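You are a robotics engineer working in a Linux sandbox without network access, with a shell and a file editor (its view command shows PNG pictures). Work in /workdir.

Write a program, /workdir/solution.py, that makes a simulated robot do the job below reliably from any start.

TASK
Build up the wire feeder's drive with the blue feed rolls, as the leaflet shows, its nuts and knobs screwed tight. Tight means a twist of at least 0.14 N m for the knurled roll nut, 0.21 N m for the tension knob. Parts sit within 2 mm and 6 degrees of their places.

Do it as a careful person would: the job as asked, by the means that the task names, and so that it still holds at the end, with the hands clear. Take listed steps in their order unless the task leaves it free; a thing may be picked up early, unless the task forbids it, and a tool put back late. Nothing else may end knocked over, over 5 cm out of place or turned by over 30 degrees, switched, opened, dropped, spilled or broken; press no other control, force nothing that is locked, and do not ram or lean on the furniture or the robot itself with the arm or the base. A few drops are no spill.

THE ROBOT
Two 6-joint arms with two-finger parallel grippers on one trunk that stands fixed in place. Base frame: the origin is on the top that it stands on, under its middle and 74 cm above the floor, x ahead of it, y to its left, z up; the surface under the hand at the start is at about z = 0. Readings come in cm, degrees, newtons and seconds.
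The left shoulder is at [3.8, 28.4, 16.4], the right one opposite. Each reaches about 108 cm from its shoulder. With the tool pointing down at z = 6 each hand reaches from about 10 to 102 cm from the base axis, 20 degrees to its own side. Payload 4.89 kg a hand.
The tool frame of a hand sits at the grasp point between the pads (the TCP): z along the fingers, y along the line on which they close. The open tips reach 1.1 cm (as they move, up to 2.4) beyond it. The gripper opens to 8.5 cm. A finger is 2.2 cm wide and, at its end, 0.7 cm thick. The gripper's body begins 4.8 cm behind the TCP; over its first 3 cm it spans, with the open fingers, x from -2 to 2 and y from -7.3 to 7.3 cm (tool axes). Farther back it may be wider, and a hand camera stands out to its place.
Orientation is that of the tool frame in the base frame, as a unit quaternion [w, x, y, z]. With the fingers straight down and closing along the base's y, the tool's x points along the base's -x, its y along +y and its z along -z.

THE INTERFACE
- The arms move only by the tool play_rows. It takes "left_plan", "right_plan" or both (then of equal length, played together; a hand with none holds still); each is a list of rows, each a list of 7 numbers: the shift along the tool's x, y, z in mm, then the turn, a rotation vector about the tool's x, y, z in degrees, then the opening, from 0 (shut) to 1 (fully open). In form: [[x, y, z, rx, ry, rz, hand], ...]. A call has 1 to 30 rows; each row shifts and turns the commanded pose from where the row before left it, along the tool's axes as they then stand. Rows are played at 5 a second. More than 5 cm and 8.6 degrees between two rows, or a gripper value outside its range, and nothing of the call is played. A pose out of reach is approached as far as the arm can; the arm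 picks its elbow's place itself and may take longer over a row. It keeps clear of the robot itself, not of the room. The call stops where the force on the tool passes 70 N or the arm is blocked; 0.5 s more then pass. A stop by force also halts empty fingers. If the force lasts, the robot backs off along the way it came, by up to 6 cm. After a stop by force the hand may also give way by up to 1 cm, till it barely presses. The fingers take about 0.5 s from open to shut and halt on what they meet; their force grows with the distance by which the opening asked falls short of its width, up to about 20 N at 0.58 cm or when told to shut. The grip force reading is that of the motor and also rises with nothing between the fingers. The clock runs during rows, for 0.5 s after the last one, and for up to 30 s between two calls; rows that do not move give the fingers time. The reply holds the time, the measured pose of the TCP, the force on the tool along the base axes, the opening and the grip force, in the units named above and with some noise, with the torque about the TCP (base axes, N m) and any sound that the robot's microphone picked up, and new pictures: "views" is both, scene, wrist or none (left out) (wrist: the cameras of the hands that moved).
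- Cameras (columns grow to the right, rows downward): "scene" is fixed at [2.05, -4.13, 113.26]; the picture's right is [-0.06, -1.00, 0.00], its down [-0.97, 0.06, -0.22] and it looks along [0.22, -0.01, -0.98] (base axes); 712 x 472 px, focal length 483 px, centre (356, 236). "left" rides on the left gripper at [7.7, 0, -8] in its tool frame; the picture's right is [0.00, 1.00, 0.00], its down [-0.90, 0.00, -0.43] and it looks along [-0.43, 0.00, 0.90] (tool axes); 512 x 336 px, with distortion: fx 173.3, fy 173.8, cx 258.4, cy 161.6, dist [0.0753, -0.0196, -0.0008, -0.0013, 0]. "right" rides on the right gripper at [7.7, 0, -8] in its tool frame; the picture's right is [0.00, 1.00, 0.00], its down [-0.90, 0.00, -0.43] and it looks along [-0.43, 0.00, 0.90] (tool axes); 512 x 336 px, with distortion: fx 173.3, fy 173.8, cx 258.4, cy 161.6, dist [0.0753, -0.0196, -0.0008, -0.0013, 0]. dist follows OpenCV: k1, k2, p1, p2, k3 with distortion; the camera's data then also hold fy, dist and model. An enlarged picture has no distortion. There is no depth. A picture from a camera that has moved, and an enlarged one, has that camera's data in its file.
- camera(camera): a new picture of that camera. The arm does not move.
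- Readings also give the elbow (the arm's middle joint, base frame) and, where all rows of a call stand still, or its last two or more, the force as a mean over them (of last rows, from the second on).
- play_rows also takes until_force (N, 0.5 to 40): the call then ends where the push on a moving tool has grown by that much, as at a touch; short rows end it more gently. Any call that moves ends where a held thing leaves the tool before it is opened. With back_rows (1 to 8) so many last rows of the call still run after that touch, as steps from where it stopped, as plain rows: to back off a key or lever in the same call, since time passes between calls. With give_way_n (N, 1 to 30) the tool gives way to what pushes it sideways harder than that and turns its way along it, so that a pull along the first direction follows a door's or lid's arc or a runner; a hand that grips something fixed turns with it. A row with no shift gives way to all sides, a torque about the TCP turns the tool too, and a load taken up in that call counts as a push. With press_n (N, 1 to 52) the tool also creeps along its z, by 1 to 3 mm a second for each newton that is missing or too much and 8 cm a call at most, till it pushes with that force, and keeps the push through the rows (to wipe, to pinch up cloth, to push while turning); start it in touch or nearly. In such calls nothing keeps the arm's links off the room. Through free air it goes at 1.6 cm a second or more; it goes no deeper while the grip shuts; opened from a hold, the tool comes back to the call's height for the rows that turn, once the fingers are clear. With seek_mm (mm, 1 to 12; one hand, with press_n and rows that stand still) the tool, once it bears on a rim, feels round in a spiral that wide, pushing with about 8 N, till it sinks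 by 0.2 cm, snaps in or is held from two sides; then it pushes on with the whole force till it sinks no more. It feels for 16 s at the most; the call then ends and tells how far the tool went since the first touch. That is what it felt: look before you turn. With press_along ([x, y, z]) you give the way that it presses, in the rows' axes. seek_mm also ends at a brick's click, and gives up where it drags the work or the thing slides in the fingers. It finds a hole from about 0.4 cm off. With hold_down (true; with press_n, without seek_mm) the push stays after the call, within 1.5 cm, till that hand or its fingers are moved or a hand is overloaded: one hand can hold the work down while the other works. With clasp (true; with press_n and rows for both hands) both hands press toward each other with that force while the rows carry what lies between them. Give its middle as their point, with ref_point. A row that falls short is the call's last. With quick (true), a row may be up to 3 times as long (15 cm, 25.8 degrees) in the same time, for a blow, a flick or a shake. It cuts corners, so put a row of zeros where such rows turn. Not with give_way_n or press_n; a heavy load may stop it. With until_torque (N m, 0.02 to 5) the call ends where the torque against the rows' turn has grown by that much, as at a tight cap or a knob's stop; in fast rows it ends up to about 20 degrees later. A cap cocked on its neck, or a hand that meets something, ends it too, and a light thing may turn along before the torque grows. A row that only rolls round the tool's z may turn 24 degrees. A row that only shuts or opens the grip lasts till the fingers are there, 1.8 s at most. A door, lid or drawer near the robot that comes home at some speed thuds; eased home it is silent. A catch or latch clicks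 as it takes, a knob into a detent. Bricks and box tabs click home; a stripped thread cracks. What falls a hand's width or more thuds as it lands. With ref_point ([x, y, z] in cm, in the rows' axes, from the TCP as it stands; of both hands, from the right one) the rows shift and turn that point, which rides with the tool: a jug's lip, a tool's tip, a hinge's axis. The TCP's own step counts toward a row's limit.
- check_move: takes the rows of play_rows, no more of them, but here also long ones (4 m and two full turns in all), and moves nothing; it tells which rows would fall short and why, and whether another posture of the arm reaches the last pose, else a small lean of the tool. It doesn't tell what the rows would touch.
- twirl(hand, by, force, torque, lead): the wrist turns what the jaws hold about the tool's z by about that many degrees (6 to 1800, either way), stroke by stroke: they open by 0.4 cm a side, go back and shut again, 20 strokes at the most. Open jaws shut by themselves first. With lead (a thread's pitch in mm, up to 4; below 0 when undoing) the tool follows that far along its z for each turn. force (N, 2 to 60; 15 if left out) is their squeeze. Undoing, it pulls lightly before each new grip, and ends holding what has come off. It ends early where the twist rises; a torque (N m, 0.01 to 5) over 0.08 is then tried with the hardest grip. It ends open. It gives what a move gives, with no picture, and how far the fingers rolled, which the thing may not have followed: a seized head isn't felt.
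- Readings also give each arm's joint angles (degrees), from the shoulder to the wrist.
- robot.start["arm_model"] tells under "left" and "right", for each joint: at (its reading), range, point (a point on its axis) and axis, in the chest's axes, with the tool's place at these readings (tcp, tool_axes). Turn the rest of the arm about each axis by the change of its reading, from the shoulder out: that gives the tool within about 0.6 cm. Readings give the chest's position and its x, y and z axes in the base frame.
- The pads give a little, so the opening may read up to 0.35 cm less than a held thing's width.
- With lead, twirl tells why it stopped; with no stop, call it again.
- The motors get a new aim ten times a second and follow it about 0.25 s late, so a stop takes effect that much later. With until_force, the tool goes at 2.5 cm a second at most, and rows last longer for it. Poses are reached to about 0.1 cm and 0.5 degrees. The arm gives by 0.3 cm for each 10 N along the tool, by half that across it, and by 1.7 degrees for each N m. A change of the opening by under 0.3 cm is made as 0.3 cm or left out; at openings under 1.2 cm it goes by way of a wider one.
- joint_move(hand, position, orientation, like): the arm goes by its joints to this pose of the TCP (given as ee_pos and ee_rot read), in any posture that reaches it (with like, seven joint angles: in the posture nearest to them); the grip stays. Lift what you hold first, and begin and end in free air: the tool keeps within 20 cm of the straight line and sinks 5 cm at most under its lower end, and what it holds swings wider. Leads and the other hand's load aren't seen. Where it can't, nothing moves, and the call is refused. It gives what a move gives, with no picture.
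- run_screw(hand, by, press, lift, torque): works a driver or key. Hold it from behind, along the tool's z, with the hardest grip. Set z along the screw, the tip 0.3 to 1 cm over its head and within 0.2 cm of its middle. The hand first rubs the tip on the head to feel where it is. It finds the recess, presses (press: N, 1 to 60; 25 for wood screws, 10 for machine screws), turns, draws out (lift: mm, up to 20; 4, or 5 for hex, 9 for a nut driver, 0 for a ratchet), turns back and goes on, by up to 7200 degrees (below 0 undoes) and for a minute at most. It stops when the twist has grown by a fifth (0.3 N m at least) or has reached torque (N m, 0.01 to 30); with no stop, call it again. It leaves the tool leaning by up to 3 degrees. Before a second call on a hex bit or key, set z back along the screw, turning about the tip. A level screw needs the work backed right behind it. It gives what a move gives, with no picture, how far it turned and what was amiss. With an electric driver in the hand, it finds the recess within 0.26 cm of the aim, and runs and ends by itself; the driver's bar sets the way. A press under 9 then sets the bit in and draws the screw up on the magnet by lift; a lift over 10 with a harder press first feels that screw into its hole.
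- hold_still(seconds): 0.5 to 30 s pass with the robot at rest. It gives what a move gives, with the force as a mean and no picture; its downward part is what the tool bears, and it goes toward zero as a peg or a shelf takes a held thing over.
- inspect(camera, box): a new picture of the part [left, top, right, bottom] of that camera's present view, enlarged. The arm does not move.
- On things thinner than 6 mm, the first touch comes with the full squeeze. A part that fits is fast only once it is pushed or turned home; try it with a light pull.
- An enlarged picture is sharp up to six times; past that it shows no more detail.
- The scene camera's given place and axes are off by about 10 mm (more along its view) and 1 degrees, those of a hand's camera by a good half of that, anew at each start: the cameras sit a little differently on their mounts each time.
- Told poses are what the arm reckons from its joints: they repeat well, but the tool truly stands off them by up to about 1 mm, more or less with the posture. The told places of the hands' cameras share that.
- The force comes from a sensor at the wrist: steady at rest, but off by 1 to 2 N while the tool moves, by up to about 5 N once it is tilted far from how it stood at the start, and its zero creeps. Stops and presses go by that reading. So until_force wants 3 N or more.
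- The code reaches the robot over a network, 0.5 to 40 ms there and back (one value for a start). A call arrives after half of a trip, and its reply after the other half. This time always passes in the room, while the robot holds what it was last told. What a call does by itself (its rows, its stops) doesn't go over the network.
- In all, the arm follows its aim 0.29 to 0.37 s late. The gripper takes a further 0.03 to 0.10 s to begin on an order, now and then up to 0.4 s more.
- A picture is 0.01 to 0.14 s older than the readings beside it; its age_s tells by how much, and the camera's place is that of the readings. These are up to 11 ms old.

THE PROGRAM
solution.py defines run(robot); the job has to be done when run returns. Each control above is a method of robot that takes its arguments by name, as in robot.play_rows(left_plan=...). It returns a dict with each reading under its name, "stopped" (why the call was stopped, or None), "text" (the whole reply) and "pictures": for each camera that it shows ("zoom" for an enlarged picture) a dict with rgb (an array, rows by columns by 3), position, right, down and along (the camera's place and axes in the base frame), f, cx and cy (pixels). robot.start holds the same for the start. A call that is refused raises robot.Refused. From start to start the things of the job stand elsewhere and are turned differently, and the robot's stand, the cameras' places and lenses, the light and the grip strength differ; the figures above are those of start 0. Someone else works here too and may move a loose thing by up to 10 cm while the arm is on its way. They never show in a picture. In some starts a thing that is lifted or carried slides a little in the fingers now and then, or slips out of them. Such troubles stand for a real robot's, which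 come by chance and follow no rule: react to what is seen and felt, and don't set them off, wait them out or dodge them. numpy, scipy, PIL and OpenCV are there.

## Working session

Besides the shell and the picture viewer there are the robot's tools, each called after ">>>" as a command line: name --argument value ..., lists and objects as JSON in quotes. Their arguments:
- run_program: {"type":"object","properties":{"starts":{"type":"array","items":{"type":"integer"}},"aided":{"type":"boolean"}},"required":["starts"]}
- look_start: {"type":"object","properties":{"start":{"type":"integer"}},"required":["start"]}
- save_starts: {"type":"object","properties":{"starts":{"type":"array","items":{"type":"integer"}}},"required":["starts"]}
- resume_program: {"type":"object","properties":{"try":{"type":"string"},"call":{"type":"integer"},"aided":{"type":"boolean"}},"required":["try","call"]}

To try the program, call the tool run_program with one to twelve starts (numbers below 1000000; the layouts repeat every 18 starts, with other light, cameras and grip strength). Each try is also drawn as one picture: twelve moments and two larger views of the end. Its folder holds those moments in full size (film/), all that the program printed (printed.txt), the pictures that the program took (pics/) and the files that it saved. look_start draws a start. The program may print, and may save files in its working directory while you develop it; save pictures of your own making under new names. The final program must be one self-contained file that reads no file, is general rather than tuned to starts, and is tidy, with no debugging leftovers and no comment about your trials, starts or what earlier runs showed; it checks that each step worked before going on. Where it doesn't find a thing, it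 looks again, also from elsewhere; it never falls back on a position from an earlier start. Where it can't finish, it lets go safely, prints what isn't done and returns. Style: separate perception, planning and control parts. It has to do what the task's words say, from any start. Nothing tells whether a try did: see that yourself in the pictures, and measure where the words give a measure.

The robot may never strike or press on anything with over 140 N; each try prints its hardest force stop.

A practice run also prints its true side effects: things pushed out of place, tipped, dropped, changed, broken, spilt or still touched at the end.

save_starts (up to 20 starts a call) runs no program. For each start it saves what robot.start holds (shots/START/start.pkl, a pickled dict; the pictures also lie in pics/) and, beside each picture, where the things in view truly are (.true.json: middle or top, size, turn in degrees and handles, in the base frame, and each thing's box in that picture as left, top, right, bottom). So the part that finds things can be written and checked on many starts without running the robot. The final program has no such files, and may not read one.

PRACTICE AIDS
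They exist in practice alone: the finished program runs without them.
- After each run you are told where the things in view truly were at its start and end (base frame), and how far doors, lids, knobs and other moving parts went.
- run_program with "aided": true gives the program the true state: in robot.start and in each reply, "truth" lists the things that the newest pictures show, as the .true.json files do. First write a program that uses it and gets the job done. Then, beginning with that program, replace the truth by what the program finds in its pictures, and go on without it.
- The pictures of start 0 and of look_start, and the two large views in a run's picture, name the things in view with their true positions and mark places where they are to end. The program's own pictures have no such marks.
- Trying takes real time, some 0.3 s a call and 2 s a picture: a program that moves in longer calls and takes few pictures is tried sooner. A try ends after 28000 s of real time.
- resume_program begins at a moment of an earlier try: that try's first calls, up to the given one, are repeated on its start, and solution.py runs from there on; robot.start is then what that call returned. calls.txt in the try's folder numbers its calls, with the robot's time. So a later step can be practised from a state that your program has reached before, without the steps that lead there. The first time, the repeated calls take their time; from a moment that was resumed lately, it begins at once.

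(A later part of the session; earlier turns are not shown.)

View /workdir/out/a.png

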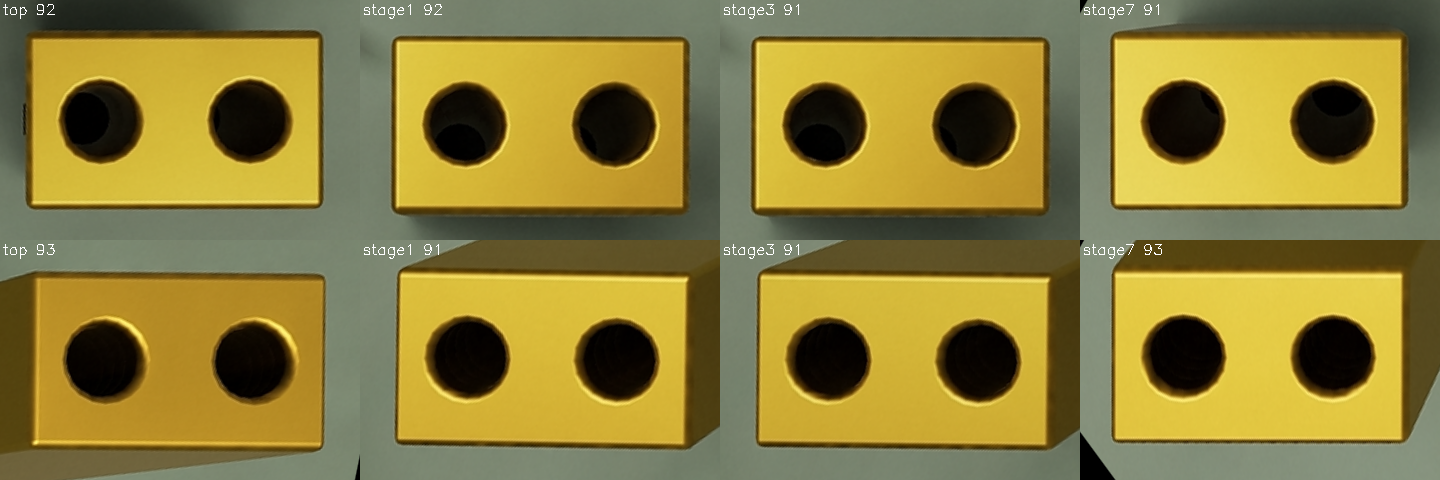

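```bash
cd /workdir; grep -n -B8 -A12 "MISHAP" runs/035_start13/log.txt | cut -c1-200 | head -40; echo; grep -n -B5 -A8 "MISHAP" runs/035_start15/log.txt | cut -c1-200 | head -30; echo;  sed -n '/c1[5-9][0-9] /,/c29[0-9] /p' runs/035_start17/log.txt | cut -c1-200 | head -70
```

```text
44-[c177 t188 cpu15]       ['until_force'] [28.94, -11.61, 8.87] [-0.5, 0.4, 2.8] [0.02, 0.0, 0.03] 2.21
45-[c178 t193 cpu15]       ['press_n'] [28.95, -11.62, 8.86] [-1.6, 2.1, 10.3] [0.06, 0.04, 0.02] 2.21
46-[c178 t194 cpu15]   home True [-0.03  0.04 -0.02] F [-1.6, 2.1, 10.3]
47-[c193 t203 cpu16]   confirm 0.67 [-0.01 -0.05 -0.04] carrier gear at [ 28.97 -11.7    6.27] tilt 0 yaw -102.1 | true d[-0.03 -0.1  -0.03] tilt 0 yaw -176.0
48-[c193 t203 cpu16] === STEP carrier gear
49-[c193 t203 cpu16] use right
50-[c211 t232 cpu16]   rec pale [ 40.64 -47.92] 1.02 carrier gear [-0.1  -0.15] px/cm 45
51-[c211 t232 cpu17] take carrier gear at [ 40.8  -47.95   1.31] tilt 0 yaw 11.7 | true d[-0.1  -0.15  0.01] tilt 0 yaw 117.0 lean 0 site 0 cost 0
52:[c214 t235 cpu17] MISHAP Mishap the carrier gear is no longer where it was [ 40.88 -47.96   7.83] gap 3.56
53-[c219 t238 cpu17]   rec pale [ 33.13 -50.15] 0.73 carrier gear [-0.12 -0.07] px/cm 46
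54-[c223 t240 cpu18]   rec red [ 33.34 -42.54] 0.82 red feed roll [-0.07 -0.09] px/cm 46
55-[c224 t240 cpu18]   rec pale [ 32.38 -50.08] 1.02 carrier gear [-0.09 -0.08] px/cm 45
56-[c224 t240 cpu18] take carrier gear at [ 32.51 -50.18   1.31] tilt 0 yaw 4.6 | true d[-0.09 -0.08  0.01] tilt 0 yaw 109.0 lean 0 site 0 cost 0
57-[c233 t249 cpu18]   held gap 2.21 F 20.9 hold-nominal [ 0.01 -0.01  0.01 -0.18  0.19  0.19]
58-[c237 t255 cpu19]   slide 0.000 carrier gear at [ 29.08 -18.51  10.91] tilt 0 yaw 9.9 | true d[-0.02 -0.01  0.01] tilt 0 yaw 115.0
59-[c240 t257 cpu19]       ['until_force'] [29.03, -18.44, 8.87] [0.9, 4.2, 2.0] [0.03, 0.13, 0.0] 2.21
60-[c241 t261 cpu19]       ['press_n'] [29.03, -18.44, 8.87] [-1.2, 3.4, 9.0] [-0.01, 0.18, -0.01] 2.21
61-[c241 t263 cpu19]   home True [0.07 0.05 0.01] F [-1.2, 3.4, 9.0]
62-[c256 t273 cpu19]   confirm 0.77 [-0.02 -0.04  0.06] carrier gear at [ 28.92 -18.53   6.37] tilt 0 yaw 129.9 | true d[-0.08 -0.13  0.07] tilt 0 yaw 115.0
63-[c256 t273 cpu19] === STEP brass wire guide
64-[c260 t276 cpu20]   rec yellow [ 10.34 -17.64] 0.70 brass wire guide [-0.12 -0.07] px/cm 37

44-[c163 t170 cpu15]   confirm 0.72 [-0.02  0.01  0.06] drive pinion at [26.55 -0.03  6.24] tilt 0 yaw -31.1 | true d[ 0.05 -0.03  0.04] tilt 0 yaw 149.0
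45-[c163 t170 cpu15] === STEP carrier gear
46-[c167 t174 cpu15]   rec red [33.44 27.43] 0.82 red feed roll [ 0.03 -0.06] px/cm 45
47-[c168 t174 cpu16]   rec pale [34.83 36.88] 1.04 carrier gear [ 0.06 -0.04] px/cm 45
48-[c168 t174 cpu16] take carrier gear at [34.96 36.86  1.31] tilt 0 yaw 4.9 | true d[ 0.06 -0.04  0.01] tilt 0 yaw 5.0 lean 0 site 0 cost 0
49:[c171 t177 cpu16] MISHAP Mishap the carrier gear is no longer where it was [35.03 36.89  7.88] gap 3.56
50-[c176 t180 cpu17]   rec red [33.55 27.42] 0.84 red feed roll [ 0.03 -0.07] px/cm 46
51-[c177 t180 cpu17]   rec pale [30.9  43.75] 0.72 carrier gear [ 0.06 -0.06] px/cm 46
52-[c181 t186 cpu18]   rec yellow [ 20.63 -33.15] 0.72 brass wire guide [ 0.09 -0.02] px/cm 38
53-[c182 t186 cpu18]   rec pale [ 27.36 -38.85] 1.06 carrier gear [ 0.1  -0.09] px/cm 45
54-[c182 t186 cpu19] take carrier gear at [ 27.5  -38.79   1.31] tilt 0 yaw 12.3 | true d[ 0.1  -0.09  0.01] tilt 0 yaw 132.0 lean 0 site 0 cost 0
55-[c191 t198 cpu20]   held gap 2.12 F 34.8 hold-nominal [-0.   -0.    0.1  -0.04  0.16  0.02]
56-[c195 t204 cpu20]   slide 0.000 carrier gear at [29.09  3.27 11.  ] tilt 0 yaw 5.7 | true d[-0.01 -0.03 -0.  ] tilt 0 yaw 126.0
57-[c198 t206 cpu20]       ['until_force'] [29.06, 3.32, 8.93] [-1.1, 1.2, 6.3] [0.06, 0.14, 0.0] 2.12

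[c161 t166 cpu15]   confirm 0.76 [-0.03 -0.02  0.05] drive pinion at [ 26.53 -10.05   6.23] tilt 0 yaw -30.2 | true d[ 0.03 -0.05  0.03] tilt 0 yaw 30.0
[c161 t166 cpu15] === STEP carrier gear
[c165 t170 cpu15]   rec pale [  5.88 -28.25] 1.14 carrier gear [-0.01 -0.05] px/cm 45
[c166 t170 cpu15]   rec dark [ 13.08 -30.86] 0.67 knurled roll nut [ 0.01 -0.01] px/cm 45
[c166 t170 cpu16] take carrier gear at [  5.99 -28.15   1.31] tilt 0 yaw 6.5 | true d[-0.01 -0.05  0.01] tilt 0 yaw -53.0 lean 0 site 0 cost 0
[c166 t170 cpu17] take carrier gear at [  5.99 -28.15   1.31] tilt 0 yaw 6.5 | true d[-0.01 -0.05  0.01] tilt 0 yaw -53.0 lean 0 site 0 cost 0
[c167 t170 cpu17]   check: left hand would fall short: row 23 (row 23: the arm would meet the robot's body; short by 0.4 cm and 0.0 degrees; no clear posture reaches the last pose from here; it doe
[c168 t170 cpu18]   check: left hand would fall short: row 14 (row 14: the arm would meet the robot's body; short by 0.4 cm and 0.0 degrees; no clear posture reaches the last pose from here; it doe
[c168 t170 cpu18] take carrier gear at [  5.99 -28.15   1.31] tilt 0 yaw 6.5 | true d[-0.01 -0.05  0.01] tilt 0 yaw -53.0 lean 0 site 0 cost 0
[c168 t170 cpu19] take carrier gear at [  5.99 -28.15   1.31] tilt 0 yaw 6.5 | true d[-0.01 -0.05  0.01] tilt 0 yaw -53.0 lean 0 site 0 cost 0
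[c168 t170 cpu19] take carrier gear at [  5.99 -28.15   1.31] tilt 0 yaw 6.5 | true d[-0.01 -0.05  0.01] tilt 0 yaw -53.0 lean 0 site 0 cost 0
[c168 t170 cpu20] take carrier gear at [  5.99 -28.15   1.31] tilt 0 yaw 6.5 | true d[-0.01 -0.05  0.01] tilt 0 yaw -53.0 lean 0 site 0 cost 0
[c168 t170 cpu21] take carrier gear at [  5.99 -28.15   1.31] tilt 0 yaw 6.5 | true d[-0.01 -0.05  0.01] tilt 0 yaw -53.0 lean 0 site 0 cost 0
[c168 t170 cpu22] take carrier gear at [  5.99 -28.15   1.31] tilt 0 yaw 6.5 | true d[-0.01 -0.05  0.01] tilt 0 yaw -53.0 lean 0 site 0 cost 0
[c168 t170 cpu23] take carrier gear at [  5.99 -28.15   1.31] tilt 0 yaw 6.5 | true d[-0.01 -0.05  0.01] tilt 0 yaw -53.0 lean 0 site 0 cost 0
[c168 t170 cpu23] take carrier gear at [  5.99 -28.15   1.31] tilt 0 yaw 6.5 | true d[-0.01 -0.05  0.01] tilt 0 yaw -53.0 lean 0 site 0 cost 0
[c169 t170 cpu24]   check: left hand would fall short: row 16 (row 16: the arm would meet the robot's body; short by 1.1 cm and 0.0 degrees; no clear posture reaches the last pose from here; it doe
[c170 t170 cpu24]   check: left hand would fall short: row 17 (row 17: the arm would meet the robot's body; short by 1.1 cm and 0.0 degrees; no clear posture reaches the last pose from here; it doe
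[c170 t170 cpu27] take carrier gear at [  5.99 -28.15   1.31] tilt 0 yaw 6.5 | true d[-0.01 -0.05  0.01] tilt 0 yaw -53.0 lean 0 site 0 cost 0
[c170 t170 cpu27] take carrier gear at [  5.99 -28.15   1.31] tilt 0 yaw 6.5 | true d[-0.01 -0.05  0.01] tilt 0 yaw -53.0 lean 0 site 0 cost 0
[c170 t170 cpu28] take carrier gear at [  5.99 -28.15   1.31] tilt 0 yaw 6.5 | true d[-0.01 -0.05  0.01] tilt 0 yaw -53.0 lean 0 site 0 cost 0
[c170 t170 cpu28] take carrier gear at [  5.99 -28.15   1.31] tilt 0 yaw 6.5 | true d[-0.01 -0.05  0.01] tilt 0 yaw -53.0 lean 0 site 0 cost 0
[c170 t170 cpu30] take carrier gear at [  5.99 -28.15   1.31] tilt 0 yaw 6.5 | true d[-0.01 -0.05  0.01] tilt 0 yaw -53.0 lean 0 site 0 cost 0
[c170 t170 cpu31] take carrier gear at [  5.99 -28.15   1.31] tilt 0 yaw 6.5 | true d[-0.01 -0.05  0.01] tilt 0 yaw -53.0 lean 0 site 0 cost 0
[c170 t170 cpu33] take carrier gear at [  5.99 -28.15   1.31] tilt 0 yaw 6.5 | true d[-0.01 -0.05  0.01] tilt 0 yaw -53.0 lean 0 site 0 cost 0
[c170 t170 cpu34] take carrier gear at [  5.99 -28.15   1.31] tilt 0 yaw 6.5 | true d[-0.01 -0.05  0.01] tilt 0 yaw -53.0 lean 0 site 0 cost 0
[c170 t170 cpu36] take carrier gear at [  5.99 -28.15   1.31] tilt 0 yaw 6.5 | true d[-0.01 -0.05  0.01] tilt 0 yaw -53.0 lean 0 site 0 cost 0
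[c170 t170 cpu37] take carrier gear at [  5.99 -28.15   1.31] tilt 0 yaw 6.5 | true d[-0.01 -0.05  0.01] tilt 0 yaw -53.0 lean 0 site 0 cost 0
[c171 t170 cpu38]   check: left hand would fall short: row 23 (row 23: the arm would meet the robot's body; short by 0.4 cm and 0.0 degrees; no clear posture reaches the last pose from here; it doe
[c172 t170 cpu38]   check: left hand would fall short: row 14 (row 14: the arm would meet the robot's body; short by 0.4 cm and 0.0 degrees; no clear posture reaches the last pose from here; it doe
[c172 t170 cpu38] MISHAP NoWay no way to take it [ 12.07 -24.65  13.  ] gap 8.51
[c172 t170 cpu38] use right
[c190 t223 cpu39]   rec pale [24.61 29.72] 1.11 carrier gear [-0.08 -0.09] px/cm 45
[c190 t223 cpu40] take carrier gear at [24.72 29.71  1.31] tilt 0 yaw 10.6 | true d[-0.08 -0.09  0.01] tilt 0 yaw -124.0 lean 0 site 0 cost 0
[c199 t233 cpu40]   held gap 2.11 F 21.2 hold-nominal [-0.06  0.01  0.05  0.19  0.13 -0.27]
[c203 t238 cpu40]   slide 0.000 carrier gear at [29.15 -6.69 10.95] tilt 0 yaw 5.1 | true d[-0.05 -0.09 -0.05] tilt 0 yaw -130.0
[c206 t240 cpu40]       ['until_force'] [28.97, -6.69, 8.89] [-0.3, -1.1, 5.9] [-0.02, 0.05, -0.01] 2.11
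[c207 t245 cpu40]       ['press_n'] [28.97, -6.68, 8.89] [-0.8, -1.8, 10.2] [-0.03, 0.09, 0.0] 2.11
[c207 t246 cpu40]   home True [ 0.02  0.05 -0.01] F [-0.8, -1.8, 10.2]
[c222 t256 cpu40]   confirm 0.75 [0.   0.02 0.17] carrier gear at [28.97 -6.65  6.48] tilt 0 yaw -115.8 | true d[-0.03 -0.05  0.18] tilt 0 yaw -131.0
[c222 t256 cpu40] === STEP carrier gear
[c222 t256 cpu40] use left
[c240 t284 cpu41]   rec pale [  5.87 -28.2 ] 1.13 carrier gear [-0.03 -0.02] px/cm 45
[c241 t284 cpu41]   rec dark [ 13.09 -30.84] 0.65 knurled roll nut [0.   0.02] px/cm 45
[c241 t284 cpu42] take carrier gear at [  5.97 -28.12   1.31] tilt 0 yaw 6.5 | true d[-0.03 -0.02  0.01] tilt 0 yaw -53.0 lean 0 site 0 cost 0
[c241 t284 cpu43] take carrier gear at [  5.97 -28.12   1.31] tilt 0 yaw 6.5 | true d[-0.03 -0.02  0.01] tilt 0 yaw -53.0 lean 0 site 0 cost 0
[c241 t284 cpu43] take carrier gear at [  5.97 -28.12   1.31] tilt 0 yaw 6.5 | true d[-0.03 -0.02  0.01] tilt 0 yaw -53.0 lean 0 site 0 cost 0
[c241 t284 cpu44] take carrier gear at [  5.97 -28.12   1.31] tilt 0 yaw 6.5 | true d[-0.03 -0.02  0.01] tilt 0 yaw -53.0 lean 0 site 0 cost 0
[c242 t284 cpu44]   check: left hand would fall short: row 23 (row 23: the arm would meet the robot's body; short by 0.4 cm and 0.0 degrees; no clear posture reaches the last pose from here; it doe
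[c243 t284 cpu45]   check: left hand would fall short: row 14 (row 14: the arm would meet the robot's body; short by 0.4 cm and 0.0 degrees; no clear posture reaches the last pose from here; it doe
[c243 t284 cpu45] take carrier gear at [  5.97 -28.12   1.31] tilt 0 yaw 6.5 | true d[-0.03 -0.02  0.01] tilt 0 yaw -53.0 lean 0 site 0 cost 0
[c244 t284 cpu46]   check: left hand would fall short: row 16 (row 16: the arm would meet the robot's body; short by 0.8 cm and 0.0 degrees; no clear posture reaches the last pose from here; it doe
[c245 t284 cpu46]   check: left hand would fall short: row 17 (row 17: the arm would meet the robot's body; short by 0.9 cm and 0.0 degrees; no clear posture reaches the last pose from here; it doe
[c245 t284 cpu46] take carrier gear at [  5.97 -28.12   1.31] tilt 0 yaw 6.5 | true d[-0.03 -0.02  0.01] tilt 0 yaw -53.0 lean 0 site 0 cost 0
[c245 t284 cpu47] take carrier gear at [  5.97 -28.12   1.31] tilt 0 yaw 6.5 | true d[-0.03 -0.02  0.01] tilt 0 yaw -53.0 lean 0 site 0 cost 0
[c245 t284 cpu49] take carrier gear at [  5.97 -28.12   1.31] tilt 0 yaw 6.5 | true d[-0.03 -0.02  0.01] tilt 0 yaw -53.0 lean 0 site 0 cost 0
[c245 t284 cpu49] take carrier gear at [  5.97 -28.12   1.31] tilt 0 yaw 6.5 | true d[-0.03 -0.02  0.01] tilt 0 yaw -53.0 lean 0 site 0 cost 0
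[c245 t284 cpu50] take carrier gear at [  5.97 -28.12   1.31] tilt 0 yaw 6.5 | true d[-0.03 -0.02  0.01] tilt 0 yaw -53.0 lean 0 site 0 cost 0
[c245 t284 cpu54] take carrier gear at [  5.97 -28.12   1.31] tilt 0 yaw 6.5 | true d[-0.03 -0.02  0.01] tilt 0 yaw -53.0 lean 0 site 0 cost 0
[c245 t284 cpu54] take carrier gear at [  5.97 -28.12   1.31] tilt 0 yaw 6.5 | true d[-0.03 -0.02  0.01] tilt 0 yaw -53.0 lean 0 site 0 cost 0
[c245 t284 cpu55] take carrier gear at [  5.97 -28.12   1.31] tilt 0 yaw 6.5 | true d[-0.03 -0.02  0.01] tilt 0 yaw -53.0 lean 0 site 0 cost 0
[c245 t284 cpu56] take carrier gear at [  5.97 -28.12   1.31] tilt 0 yaw 6.5 | true d[-0.03 -0.02  0.01] tilt 0 yaw -53.0 lean 0 site 0 cost 0
[c245 t284 cpu57] take carrier gear at [  5.97 -28.12   1.31] tilt 0 yaw 6.5 | true d[-0.03 -0.02  0.01] tilt 0 yaw -53.0 lean 0 site 0 cost 0
[c245 t284 cpu59] take carrier gear at [  5.97 -28.12   1.31] tilt 0 yaw 6.5 | true d[-0.03 -0.02  0.01] tilt 0 yaw -53.0 lean 0 site 0 cost 0
[c245 t284 cpu60] take carrier gear at [  5.97 -28.12   1.31] tilt 0 yaw 6.5 | true d[-0.03 -0.02  0.01] tilt 0 yaw -53.0 lean 0 site 0 cost 0
[c245 t284 cpu62] take carrier gear at [  5.97 -28.12   1.31] tilt 0 yaw 6.5 | true d[-0.03 -0.02  0.01] tilt 0 yaw -53.0 lean 0 site 0 cost 0
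[c245 t284 cpu63] take carrier gear at [  5.97 -28.12   1.31] tilt 0 yaw 6.5 | true d[-0.03 -0.02  0.01] tilt 0 yaw -53.0 lean 0 site 0 cost 0
[c245 t284 cpu64] take carrier gear at [  5.97 -28.12   1.31] tilt 0 yaw 6.5 | true d[-0.03 -0.02  0.01] tilt 0 yaw -53.0 lean 0 site 0 cost 0
[c246 t284 cpu65]   check: left hand would fall short: row 23 (row 23: the arm would meet the robot's body; short by 0.4 cm and 0.0 degrees; no clear posture reaches the last pose from here; it doe
[c247 t284 cpu66]   check: left hand would fall short: row 14 (row 14: the arm would meet the robot's body; short by 0.4 cm and 0.0 degrees; no clear posture reaches the last pose from here; it doe
```

```bash
cd /workdir; awk '/c717 /,/STEP tension/' runs/035_start9/log.txt | grep -v "^\[c[0-9]* t[0-9]* cpu[0-9]*\]       " | cut -c1-190 | head -70; echo; awk '/c322 /,/STEP blue/' runs/035_start16/log.txt | grep -v "^\[c[0-9]* t[0-9]* cpu[0-9]*\]       " | cut -c1-190 | head -50
```

```text
[c717 t871 cpu45]   >> stopped in row 17 (right hand): the held thing left the tool; the commanded pose is now the measured one 
[c717 t875 cpu45] MISHAP Dropped the pressure arm left the fingers [29.16 -6.55 14.27] gap 0.0
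[c731 t884 cpu45]   confirm 0.05 [0.14 0.13 0.95] pressure arm at [28.82 -3.31  7.45] tilt 0 yaw -90.1 | true d[ 0.12 -6.71  0.95] tilt 0 yaw -89.0
[c740 t889 cpu45]   change [195.14 160.85]
[c740 t889 cpu45]   change [218.62 142.28]
[c740 t889 cpu45]   change [205.03  38.04]
[c749 t894 cpu85] resolve 0.20 [24.72 -3.04  5.37] pressure arm at [24.46 -2.07  5.86] tilt 74 yaw 47.1 | true d[-4.24 -5.47 -0.64] tilt 0 yaw -89.0
[c759 t929 cpu86]   rec- dark [33.21 -2.34] 0.06 drive pinion ('tension knob', 6.0, 0) px/cm 36
[c768 t936 cpu126] resolve 0.26 [33.21 -2.34  1.4 ] pressure arm at [33.38 -1.71  2.83] tilt 107 yaw -157.3 | true d[ 4.68 -5.11 -3.67] tilt 0 yaw -89.0
[c781 t984 cpu127]   rec- dark [33.29 -1.02] 0.05 drive pinion ('tension knob', 5.4, 0) px/cm 31
[c785 t987 cpu128]   rec- dark [33.23 -5.71] 0.08 drive pinion ('tension knob', 8.0, 0) px/cm 31
[c794 t996 cpu168] resolve 0.33 [33.23 -5.71  1.4 ] pressure arm at [32.51 -4.85  2.09] tilt 115 yaw -90.0 | true d[ 3.81 -8.25 -4.41] tilt 0 yaw -89.0
[c794 t996 cpu168] use left
[c803 t1049 cpu168]   rec- pale [ 26.32 -25.  ] 0.25 knurled roll nut ('pressure arm', 1.4, 163) px/cm 27
[c807 t1052 cpu169]   recLOW yellow [ 25.79 -24.67] 0.36 pressure arm [-0.28  0.51] px/cm 27
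[c808 t1052 cpu169]   rec- pale [ 26.6  -25.16] 0.16 knurled roll nut ('pressure arm', 1.6, 163) px/cm 27
[c812 t1058 cpu170]   rec- pale [ 26.51 -25.04] 0.15 carrier gear ('pressure arm', 1.5, 163) px/cm 28
[c816 t1064 cpu170]   rec- dark [33.28 -0.64] 0.02 drive pinion ('tension knob', 5.4, 0) px/cm 32
[c820 t1066 cpu171]   rec- dark [33.26  4.71] 0.07 drive pinion ('pressure arm', 4.7, 0) px/cm 32
[c829 t1075 cpu210] resolve 0.32 [33.28 -0.64  1.4 ] pressure arm at [33.62 -1.52  3.17] tilt 105 yaw -84.1 | true d[ 4.92 -4.92 -3.33] tilt 0 yaw -89.0
[c838 t1110 cpu248] resolve 0.26 [33.26  4.71  1.4 ] pressure arm at [33.19  5.23  2.54] tilt 105 yaw -83.5 | true d[ 4.49  1.83 -3.96] tilt 0 yaw -89.0
[c847 t1147 cpu285] resolve 0.75 [ 26.32 -25.     1.4 ] pressure arm at [ 26.09 -23.65   1.98] tilt 163 yaw 162.9 | true d[-0.11 -0.05 -0.02] tilt 163 yaw -14.0
[c847 t1147 cpu286] take pressure arm at [ 26.09 -23.65   1.98] tilt 163 yaw 162.9 | true d[-0.11 -0.05 -0.02] tilt 163 yaw -14.0 lean 32 site 1 cost 28
[c857 t1187 cpu286]   held gap 2.0 F 43.7 hold-nominal [-0.02  0.   -0.07  0.03  0.36  0.21]
[c857 t1187 cpu286] set_down [ 30.86 -22.74   3.49] tilt 98 lean 39
[c869 t1201 cpu287]   recLOW yellow [ 32.84 -21.55] 0.11 pressure arm [0.   0.53] px/cm 37
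[c870 t1201 cpu287]   rec red [ 28.77 -28.12] 0.81 red feed roll [-0.13 -0.06] px/cm 45
[c871 t1201 cpu287]   rec- pale [ 33.44 -21.05] 0.15 knurled roll nut ('pressure arm', 0.6, 90) px/cm 45
[c872 t1201 cpu288]   rec- dark [33.15 -4.3 ] 0.10 drive pinion ('tension knob', 7.1, 0) px/cm 44
[c881 t1207 cpu324] resolve 0.68 [ 32.84 -21.55   1.4 ] pressure arm at [ 33.31 -20.58   2.21] tilt 90 yaw 155.9 | true d[-0.09 -0.08  0.01] tilt 90 yaw 66.0
[c881 t1207 cpu325] take pressure arm at [ 33.31 -20.58   2.21] tilt 90 yaw 155.9 | true d[-0.09 -0.08  0.01] tilt 90 yaw 66.0 lean 15 site 3 cost 24
[c891 t1248 cpu325]   held gap 3.0 F 44.0 hold-nominal [ 0.07  0.01 -0.04  0.3  -0.1   0.18]
[c891 t1248 cpu325] set_down [ 18.85 -22.73   3.1 ] tilt 90 lean 18
[c902 t1260 cpu326]   recLOW yellow [ 20.34 -22.94] 0.17 pressure arm [0.88 0.36] px/cm 37
[c903 t1260 cpu326]   rec red [ 28.75 -28.01] 0.87 red feed roll [-0.11 -0.1 ] px/cm 45
[c904 t1260 cpu326]   rec- pale [ 21.64 -21.88] 0.30 knurled roll nut ('pressure arm', 0.6, 90) px/cm 45
[c913 t1265 cpu329] resolve 0.66 [ 21.64 -21.88   1.4 ] pressure arm at [ 20.93 -21.86   3.12] tilt 90 yaw 150.1 | true d[-0.07 -0.06  0.02] tilt 90 yaw 58.0
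[c913 t1265 cpu330] take pressure arm at [ 20.93 -21.86   3.12] tilt 90 yaw 150.1 | true d[-0.07 -0.06  0.02] tilt 90 yaw 58.0 lean 45 site 1 cost 16
[c923 t1281 cpu330]   held gap 2.0 F 43.5 hold-nominal [-0.04 -0.    0.01 -0.13 -0.18 -0.26]
[c923 t1281 cpu330] set_down [  9.97 -17.58   0.27] tilt 5 lean 40
[c935 t1299 cpu331]   rec yellow [  9.31 -17.85] 0.78 pressure arm [-0.07 -0.02] px/cm 37
[c944 t1305 cpu334] resolve 0.78 [  8.73 -19.12   1.5 ] pressure arm at [  8.72 -19.13   1.54] tilt 0 yaw -30.1 | true d[-0.08 -0.03  0.04] tilt 0 yaw -30.0
[c944 t1305 cpu334] take pressure arm at [  8.72 -19.13   1.54] tilt 0 yaw -30.1 | true d[-0.08 -0.03  0.04] tilt 0 yaw -30.0 lean 0 site 1 cost 0
[c953 t1317 cpu334]   held gap 2.0 F 44.5 hold-nominal [-0.03  0.01  0.04  0.26 -0.11  0.  ]
[c957 t1322 cpu335]   slide 0.000 pressure arm at [28.7  -3.35 11.34] tilt 0 yaw -90.0 | true d[ 0.   -0.05  0.04] tilt 0 yaw -91.0
[c961 t1330 cpu335]   home True [-0.01  0.    0.02] F [-0.5, 2.4, 8.2]
[c976 t1340 cpu335]   confirm 0.71 [-0.04 -0.06 -0.04] pressure arm at [28.67 -3.51  6.46] tilt 0 yaw -90.6 | true d[-0.03 -0.11 -0.04] tilt 0 yaw -91.0
[c976 t1340 cpu335] === STEP tension knob

[c322 t359 cpu29]   >> stopped in row 2 (right hand): the held thing left the tool; the commanded pose is now the measured one 
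[c322 t361 cpu29] MISHAP Dropped the brass wire guide left the fingers [ 48.15 -42.95   9.08] gap 0.0
[c328 t365 cpu30]   recLOW yellow [ 50.54 -45.84] 0.35 brass wire guide [-0.61  0.88] px/cm 37
[c329 t365 cpu30]   rec- pale [ 50.55 -45.86] 0.23 knurled roll nut ('brass wire guide', 0.2, 90) px/cm 44
[c338 t371 cpu32] resolve 0.75 [ 50.54 -45.84   1.4 ] brass wire guide at [ 50.55 -46.02   0.58] tilt 89 yaw 24.0 | true d[-0.05  0.08 -0.02] tilt 90 yaw -168.0
[c338 t371 cpu32] take brass wire guide at [ 50.55 -46.02   0.58] tilt 89 yaw 24.0 | true d[-0.05  0.08 -0.02] tilt 90 yaw -168.0 lean 45 site 2 cost 43
[c348 t382 cpu33]   >> stopped in row 3 (right hand): the held thing left the tool; the commanded pose is now the measured one 
[c348 t383 cpu33] MISHAP Dropped the brass wire guide left the fingers [ 49.77 -42.29   6.08] gap 0.0
[c354 t388 cpu33]   recLOW yellow [ 48.84 -43.57] 0.30 brass wire guide [1.01 0.95] px/cm 37
[c355 t388 cpu34]   rec- pale [ 49.01 -43.67] 0.29 knurled roll nut ('brass wire guide', 0.3, 90) px/cm 45
[c364 t394 cpu35] resolve 0.74 [ 48.84 -43.57   1.4 ] brass wire guide at [ 48.75 -43.7    0.55] tilt 90 yaw 71.8 | true d[ 0.05  0.1  -0.05] tilt 90 yaw 171.0
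[c364 t394 cpu36] take brass wire guide at [ 48.75 -43.7    0.55] tilt 90 yaw 71.8 | true d[ 0.05  0.1  -0.05] tilt 90 yaw 171.0 lean 45 site 2 cost 53
[c374 t407 cpu36]   held gap 2.0 F 43.2 hold-nominal [ 0.03 -0.01  0.08 -0.35 -0.11  0.  ]
[c374 t407 cpu36] set_down [ 48. -46.   4.] tilt 180 lean 45
[c387 t423 cpu37]   rec yellow [ 48.05 -45.88] 0.81 brass wire guide [-0.04  0.16] px/cm 37
[c396 t429 cpu38] resolve 0.77 [ 48.06 -45.84   2.  ] brass wire guide at [ 48.07 -45.85   1.96] tilt 1 yaw -178.0 | true d[-0.03  0.15 -0.04] tilt 0 yaw -179.0
[c396 t429 cpu38] take brass wire guide at [ 48.07 -45.85   1.96] tilt 1 yaw -178.0 | true d[-0.03  0.15 -0.04] tilt 0 yaw -179.0 lean 1 site 0 cost 0
[c405 t441 cpu39]   held gap 1.2 F 42.3 hold-nominal [ 0.03  0.   -0.01  0.07 -0.05 -0.04]
[c409 t448 cpu39]   slide 0.000 brass wire guide at [25.93  0.05  8.99] tilt 0 yaw -89.9 | true d[ 0.03  0.05 -0.01] tilt 1 yaw -90.0
[c413 t453 cpu39]   home True [-0.04 -0.04 -0.03] F [-1.8, -2.7, 10.8]
[c428 t464 cpu39]   confirm 0.71 [ 0.    0.03 -0.02] brass wire guide at [26.02  0.13  6.98] tilt 0 yaw 91.1 | true d[ 0.02  0.13 -0.02] tilt 0 yaw -90.0
[c428 t464 cpu39] === STEP blue feed roll
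```

```bash
cd /workdir; awk '/c247 .*MISHAP/,/STEP brass/' runs/035_start17/log.txt | grep -v "^\[c[0-9]* t[0-9]* cpu[0-9]*\]       " | cut -c1-190 | uniq -f3 | head -40; grep -A3 -B8 "home False" runs/035_start16/log.txt | cut -c1-180;  awk '/home False/,/STEP tension/' runs/035_start16/log.txt | grep -v "^\[c[0-9]* t[0-9]* cpu[0-9]*\]       " | cut -c1-190 | head -30; grep -n "take pressure\|slide.*pressure\|held gap" runs/035_start16/log.txt | tail -14 | cut -c1-200
```

```text
[c247 t284 cpu66] MISHAP NoWay no way to take it [ 11.88 -24.66  13.06] gap 8.51
[c247 t284 cpu66] use right
[c256 t332 cpu66]   rec pale [  5.91 -27.46] 0.65 carrier gear [-0.1   0.02] px/cm 45
[c257 t332 cpu67]   recLOW dark [ 13.07 -30.25] 0.58 knurled roll nut [-0.1   0.07] px/cm 45
[c257 t332 cpu69] take carrier gear at [  5.9  -28.08   1.31] tilt 0 yaw 4.9 lean 32 site 0 cost 15
[c267 t347 cpu69]   held gap 2.18 F 21.7 hold-nominal [-0.02 -0.   -0.02 -0.1   0.32 -0.24]
[c267 t347 cpu69] set_down [ 39.03 -51.95   0.11] tilt 2 lean 30
[c279 t361 cpu70]   rec pale [ 39.11 -51.91] 1.02 carrier gear [ 0.05 -0.13] px/cm 45
[c288 t367 cpu72] resolve 0.78 [ 39.05 -52.03   1.31] carrier gear at [ 39.02 -52.03   1.29] tilt 1 yaw 16.3 | true d[ 0.02 -0.13 -0.01] tilt 0 yaw -59.0
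[c288 t367 cpu73] take carrier gear at [ 39.02 -52.03   1.29] tilt 1 yaw 16.3 | true d[ 0.02 -0.13 -0.01] tilt 0 yaw -59.0 lean 1 site 0 cost 0
[c297 t378 cpu73]   held gap 2.11 F 21.9 hold-nominal [ 0.02 -0.   -0.02 -0.07  0.04  0.15]
[c301 t384 cpu73]   slide 0.000 carrier gear at [ 29.13 -13.43  10.74] tilt 0 yaw 10.2 | true d[ 0.03 -0.03 -0.06] tilt 1 yaw -65.0
[c305 t391 cpu73]   home True [0.08 0.04 0.01] F [-1.5, -2.5, 10.1]
[c320 t401 cpu74]   confirm 0.79 [-0.02  0.04  0.04] carrier gear at [ 28.95 -13.43   6.35] tilt 0 yaw 130.7 | true d[-0.05 -0.03  0.05] tilt 0 yaw -64.0
[c320 t401 cpu74] === STEP brass wire guide
[c889 t1144 cpu66]       ['press_n'] [30.45, -0.54, 10.23] [0.1, 0.4, 7.5] [0.27, 0.2, 0.02] 2.0
[c890 t1145 cpu66]       ['press_n'] [30.49, -0.54, 10.29] [-0.8, 2.1, 9.3] [0.22, -0.12, 0.28] 2.0
[c891 t1148 cpu66]       ['press_n'] [30.49, -0.54, 10.26] [0.6, 1.1, 9.5] [0.18, -0.11, 0.26] 2.0
[c892 t1150 cpu66]       ['press_n', 'seek_mm'] [30.41, -0.41, 10.33] [2.5, -1.7, -2.8] [0.03, 0.09, 0.03] 2.03
[c892 t1150 cpu66]   >> stopped in row 3 (left hand): it sank and bears again, or is held from two sides; the commanded pose is now the measured one the left tool went since the fi
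[c893 t1156 cpu66]       ['press_n'] [30.41, -0.44, 10.25] [-0.3, 0.2, 8.6] [0.27, 0.15, 0.04] 2.03
[c894 t1157 cpu66]       ['press_n'] [30.46, -0.43, 10.28] [0.4, 0.7, 7.2] [0.29, -0.02, 0.32] 2.0
[c895 t1160 cpu66]       ['press_n'] [30.46, -0.43, 10.25] [1.1, -0.1, 6.7] [0.22, -0.07, 0.3] 2.0
[c895 t1162 cpu66]   home False [-0.04  0.06  1.97] F [1.1, -0.1, 6.7]
[c899 t1165 cpu66] set_down [43.71 38.    0.  ] tilt 0 lean 0
[c910 t1180 cpu67]   rec yellow [43.04 38.15] 0.82 pressure arm [-0.04  0.1 ] px/cm 37
[c919 t1186 cpu70] resolve 0.77 [41.76 38.    1.5 ] pressure arm at [41.76 38.02  1.49] tilt 0 yaw -91.6 | true d[-0.04  0.12 -0.01] tilt 0 yaw -92.0
[c895 t1162 cpu66]   home False [-0.04  0.06  1.97] F [1.1, -0.1, 6.7]
[c899 t1165 cpu66] set_down [43.71 38.    0.  ] tilt 0 lean 0
[c910 t1180 cpu67]   rec yellow [43.04 38.15] 0.82 pressure arm [-0.04  0.1 ] px/cm 37
[c919 t1186 cpu70] resolve 0.77 [41.76 38.    1.5 ] pressure arm at [41.76 38.02  1.49] tilt 0 yaw -91.6 | true d[-0.04  0.12 -0.01] tilt 0 yaw -92.0
[c919 t1186 cpu70] take pressure arm at [41.76 38.02  1.49] tilt 0 yaw -91.6 | true d[-0.04  0.12 -0.01] tilt 0 yaw -92.0 lean 0 site 1 cost 0
[c928 t1202 cpu70]   held gap 2.0 F 42.5 hold-nominal [ 0.01 -0.    0.   -0.11  0.01  0.11]
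[c932 t1208 cpu71]   slide 0.000 pressure arm at [28.81 -3.35 11.31] tilt 0 yaw -90.0 | true d[ 0.01  0.15 -0.09] tilt 0 yaw -90.0
[c936 t1216 cpu71]   home True [-0.02 -0.02 -0.06] F [-1.4, 1.2, 7.8]
[c952 t1228 cpu71]   confirm 0.69 [-0.06 -0.06 -0.06] pressure arm at [28.72 -3.35  6.44] tilt 0 yaw -90.2 | true d[ 0.02  0.05 -0.06] tilt 0 yaw -90.0
[c952 t1228 cpu71] === STEP tension knob
150:[c710 t848 cpu55]   held gap 2.55 F 43.1 hold-nominal [-0.01 -0.    0.02 -0.04  0.05 -0.37]
158:[c788 t1002 cpu57] take pressure arm at [ 15.98 -24.56   1.5 ] tilt 0 yaw 133.8 | true d[-0.02  0.04  0.  ] tilt 0 yaw 134.0 lean 20 site 2 cost 16
159:[c798 t1015 cpu57]   held gap 6.19 F 43.2 hold-nominal [-0.    0.    0.03  0.04  0.15 -0.03]
163:[c818 t1034 cpu62] take pressure arm at [ 44.97 -45.94   1.52] tilt 1 yaw 120.1 | true d[-0.03  0.16  0.02] tilt 0 yaw 120.0 lean 1 site 0 cost 0
164:[c827 t1048 cpu62]   held gap 2.0 F 42.8 hold-nominal [ 0.03 -0.   -0.01 -0.11 -0.33 -0.27]
165:[c831 t1055 cpu62]   slide 0.000 pressure arm at [28.88  3.5  11.22] tilt 0 yaw -89.9 | true d[-0.02 -0.2   0.02] tilt 0 yaw -90.0
176:[c870 t1112 cpu64] take pressure arm at [53.32 27.11  1.5 ] tilt 0 yaw -50.7 | true d[0.02 0.11 0.  ] tilt 0 yaw -51.0 lean 0 site 0 cost 0
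177:[c879 t1124 cpu64]   held gap 2.0 F 42.7 hold-nominal [-0.01  0.   -0.01  0.1  -0.05  0.07]
178:[c883 t1132 cpu66]   slide 0.000 pressure arm at [28.71 -3.24 11.31] tilt 0 yaw -90.2 | true d[0.11 0.06 0.01] tilt 0 yaw -91.0
195:[c919 t1186 cpu70] take pressure arm at [41.76 38.02  1.49] tilt 0 yaw -91.6 | true d[-0.04  0.12 -0.01] tilt 0 yaw -92.0 lean 0 site 1 cost 0
196:[c928 t1202 cpu70]   held gap 2.0 F 42.5 hold-nominal [ 0.01 -0.    0.   -0.11  0.01  0.11]
197:[c932 t1208 cpu71]   slide 0.000 pressure arm at [28.81 -3.35 11.31] tilt 0 yaw -90.0 | true d[ 0.01  0.15 -0.09] tilt 0 yaw -90.0
206:[c979 t1269 cpu72]   held gap 2.89 F 43.2 hold-nominal [-0.    0.01 -0.02  0.34 -0.04 -0.08]
215:[c1070 t1444 cpu73]   held gap 2.91 F 42.9 hold-nominal [ 0.01  0.   -0.04  0.01 -0.16 -0.04]
```

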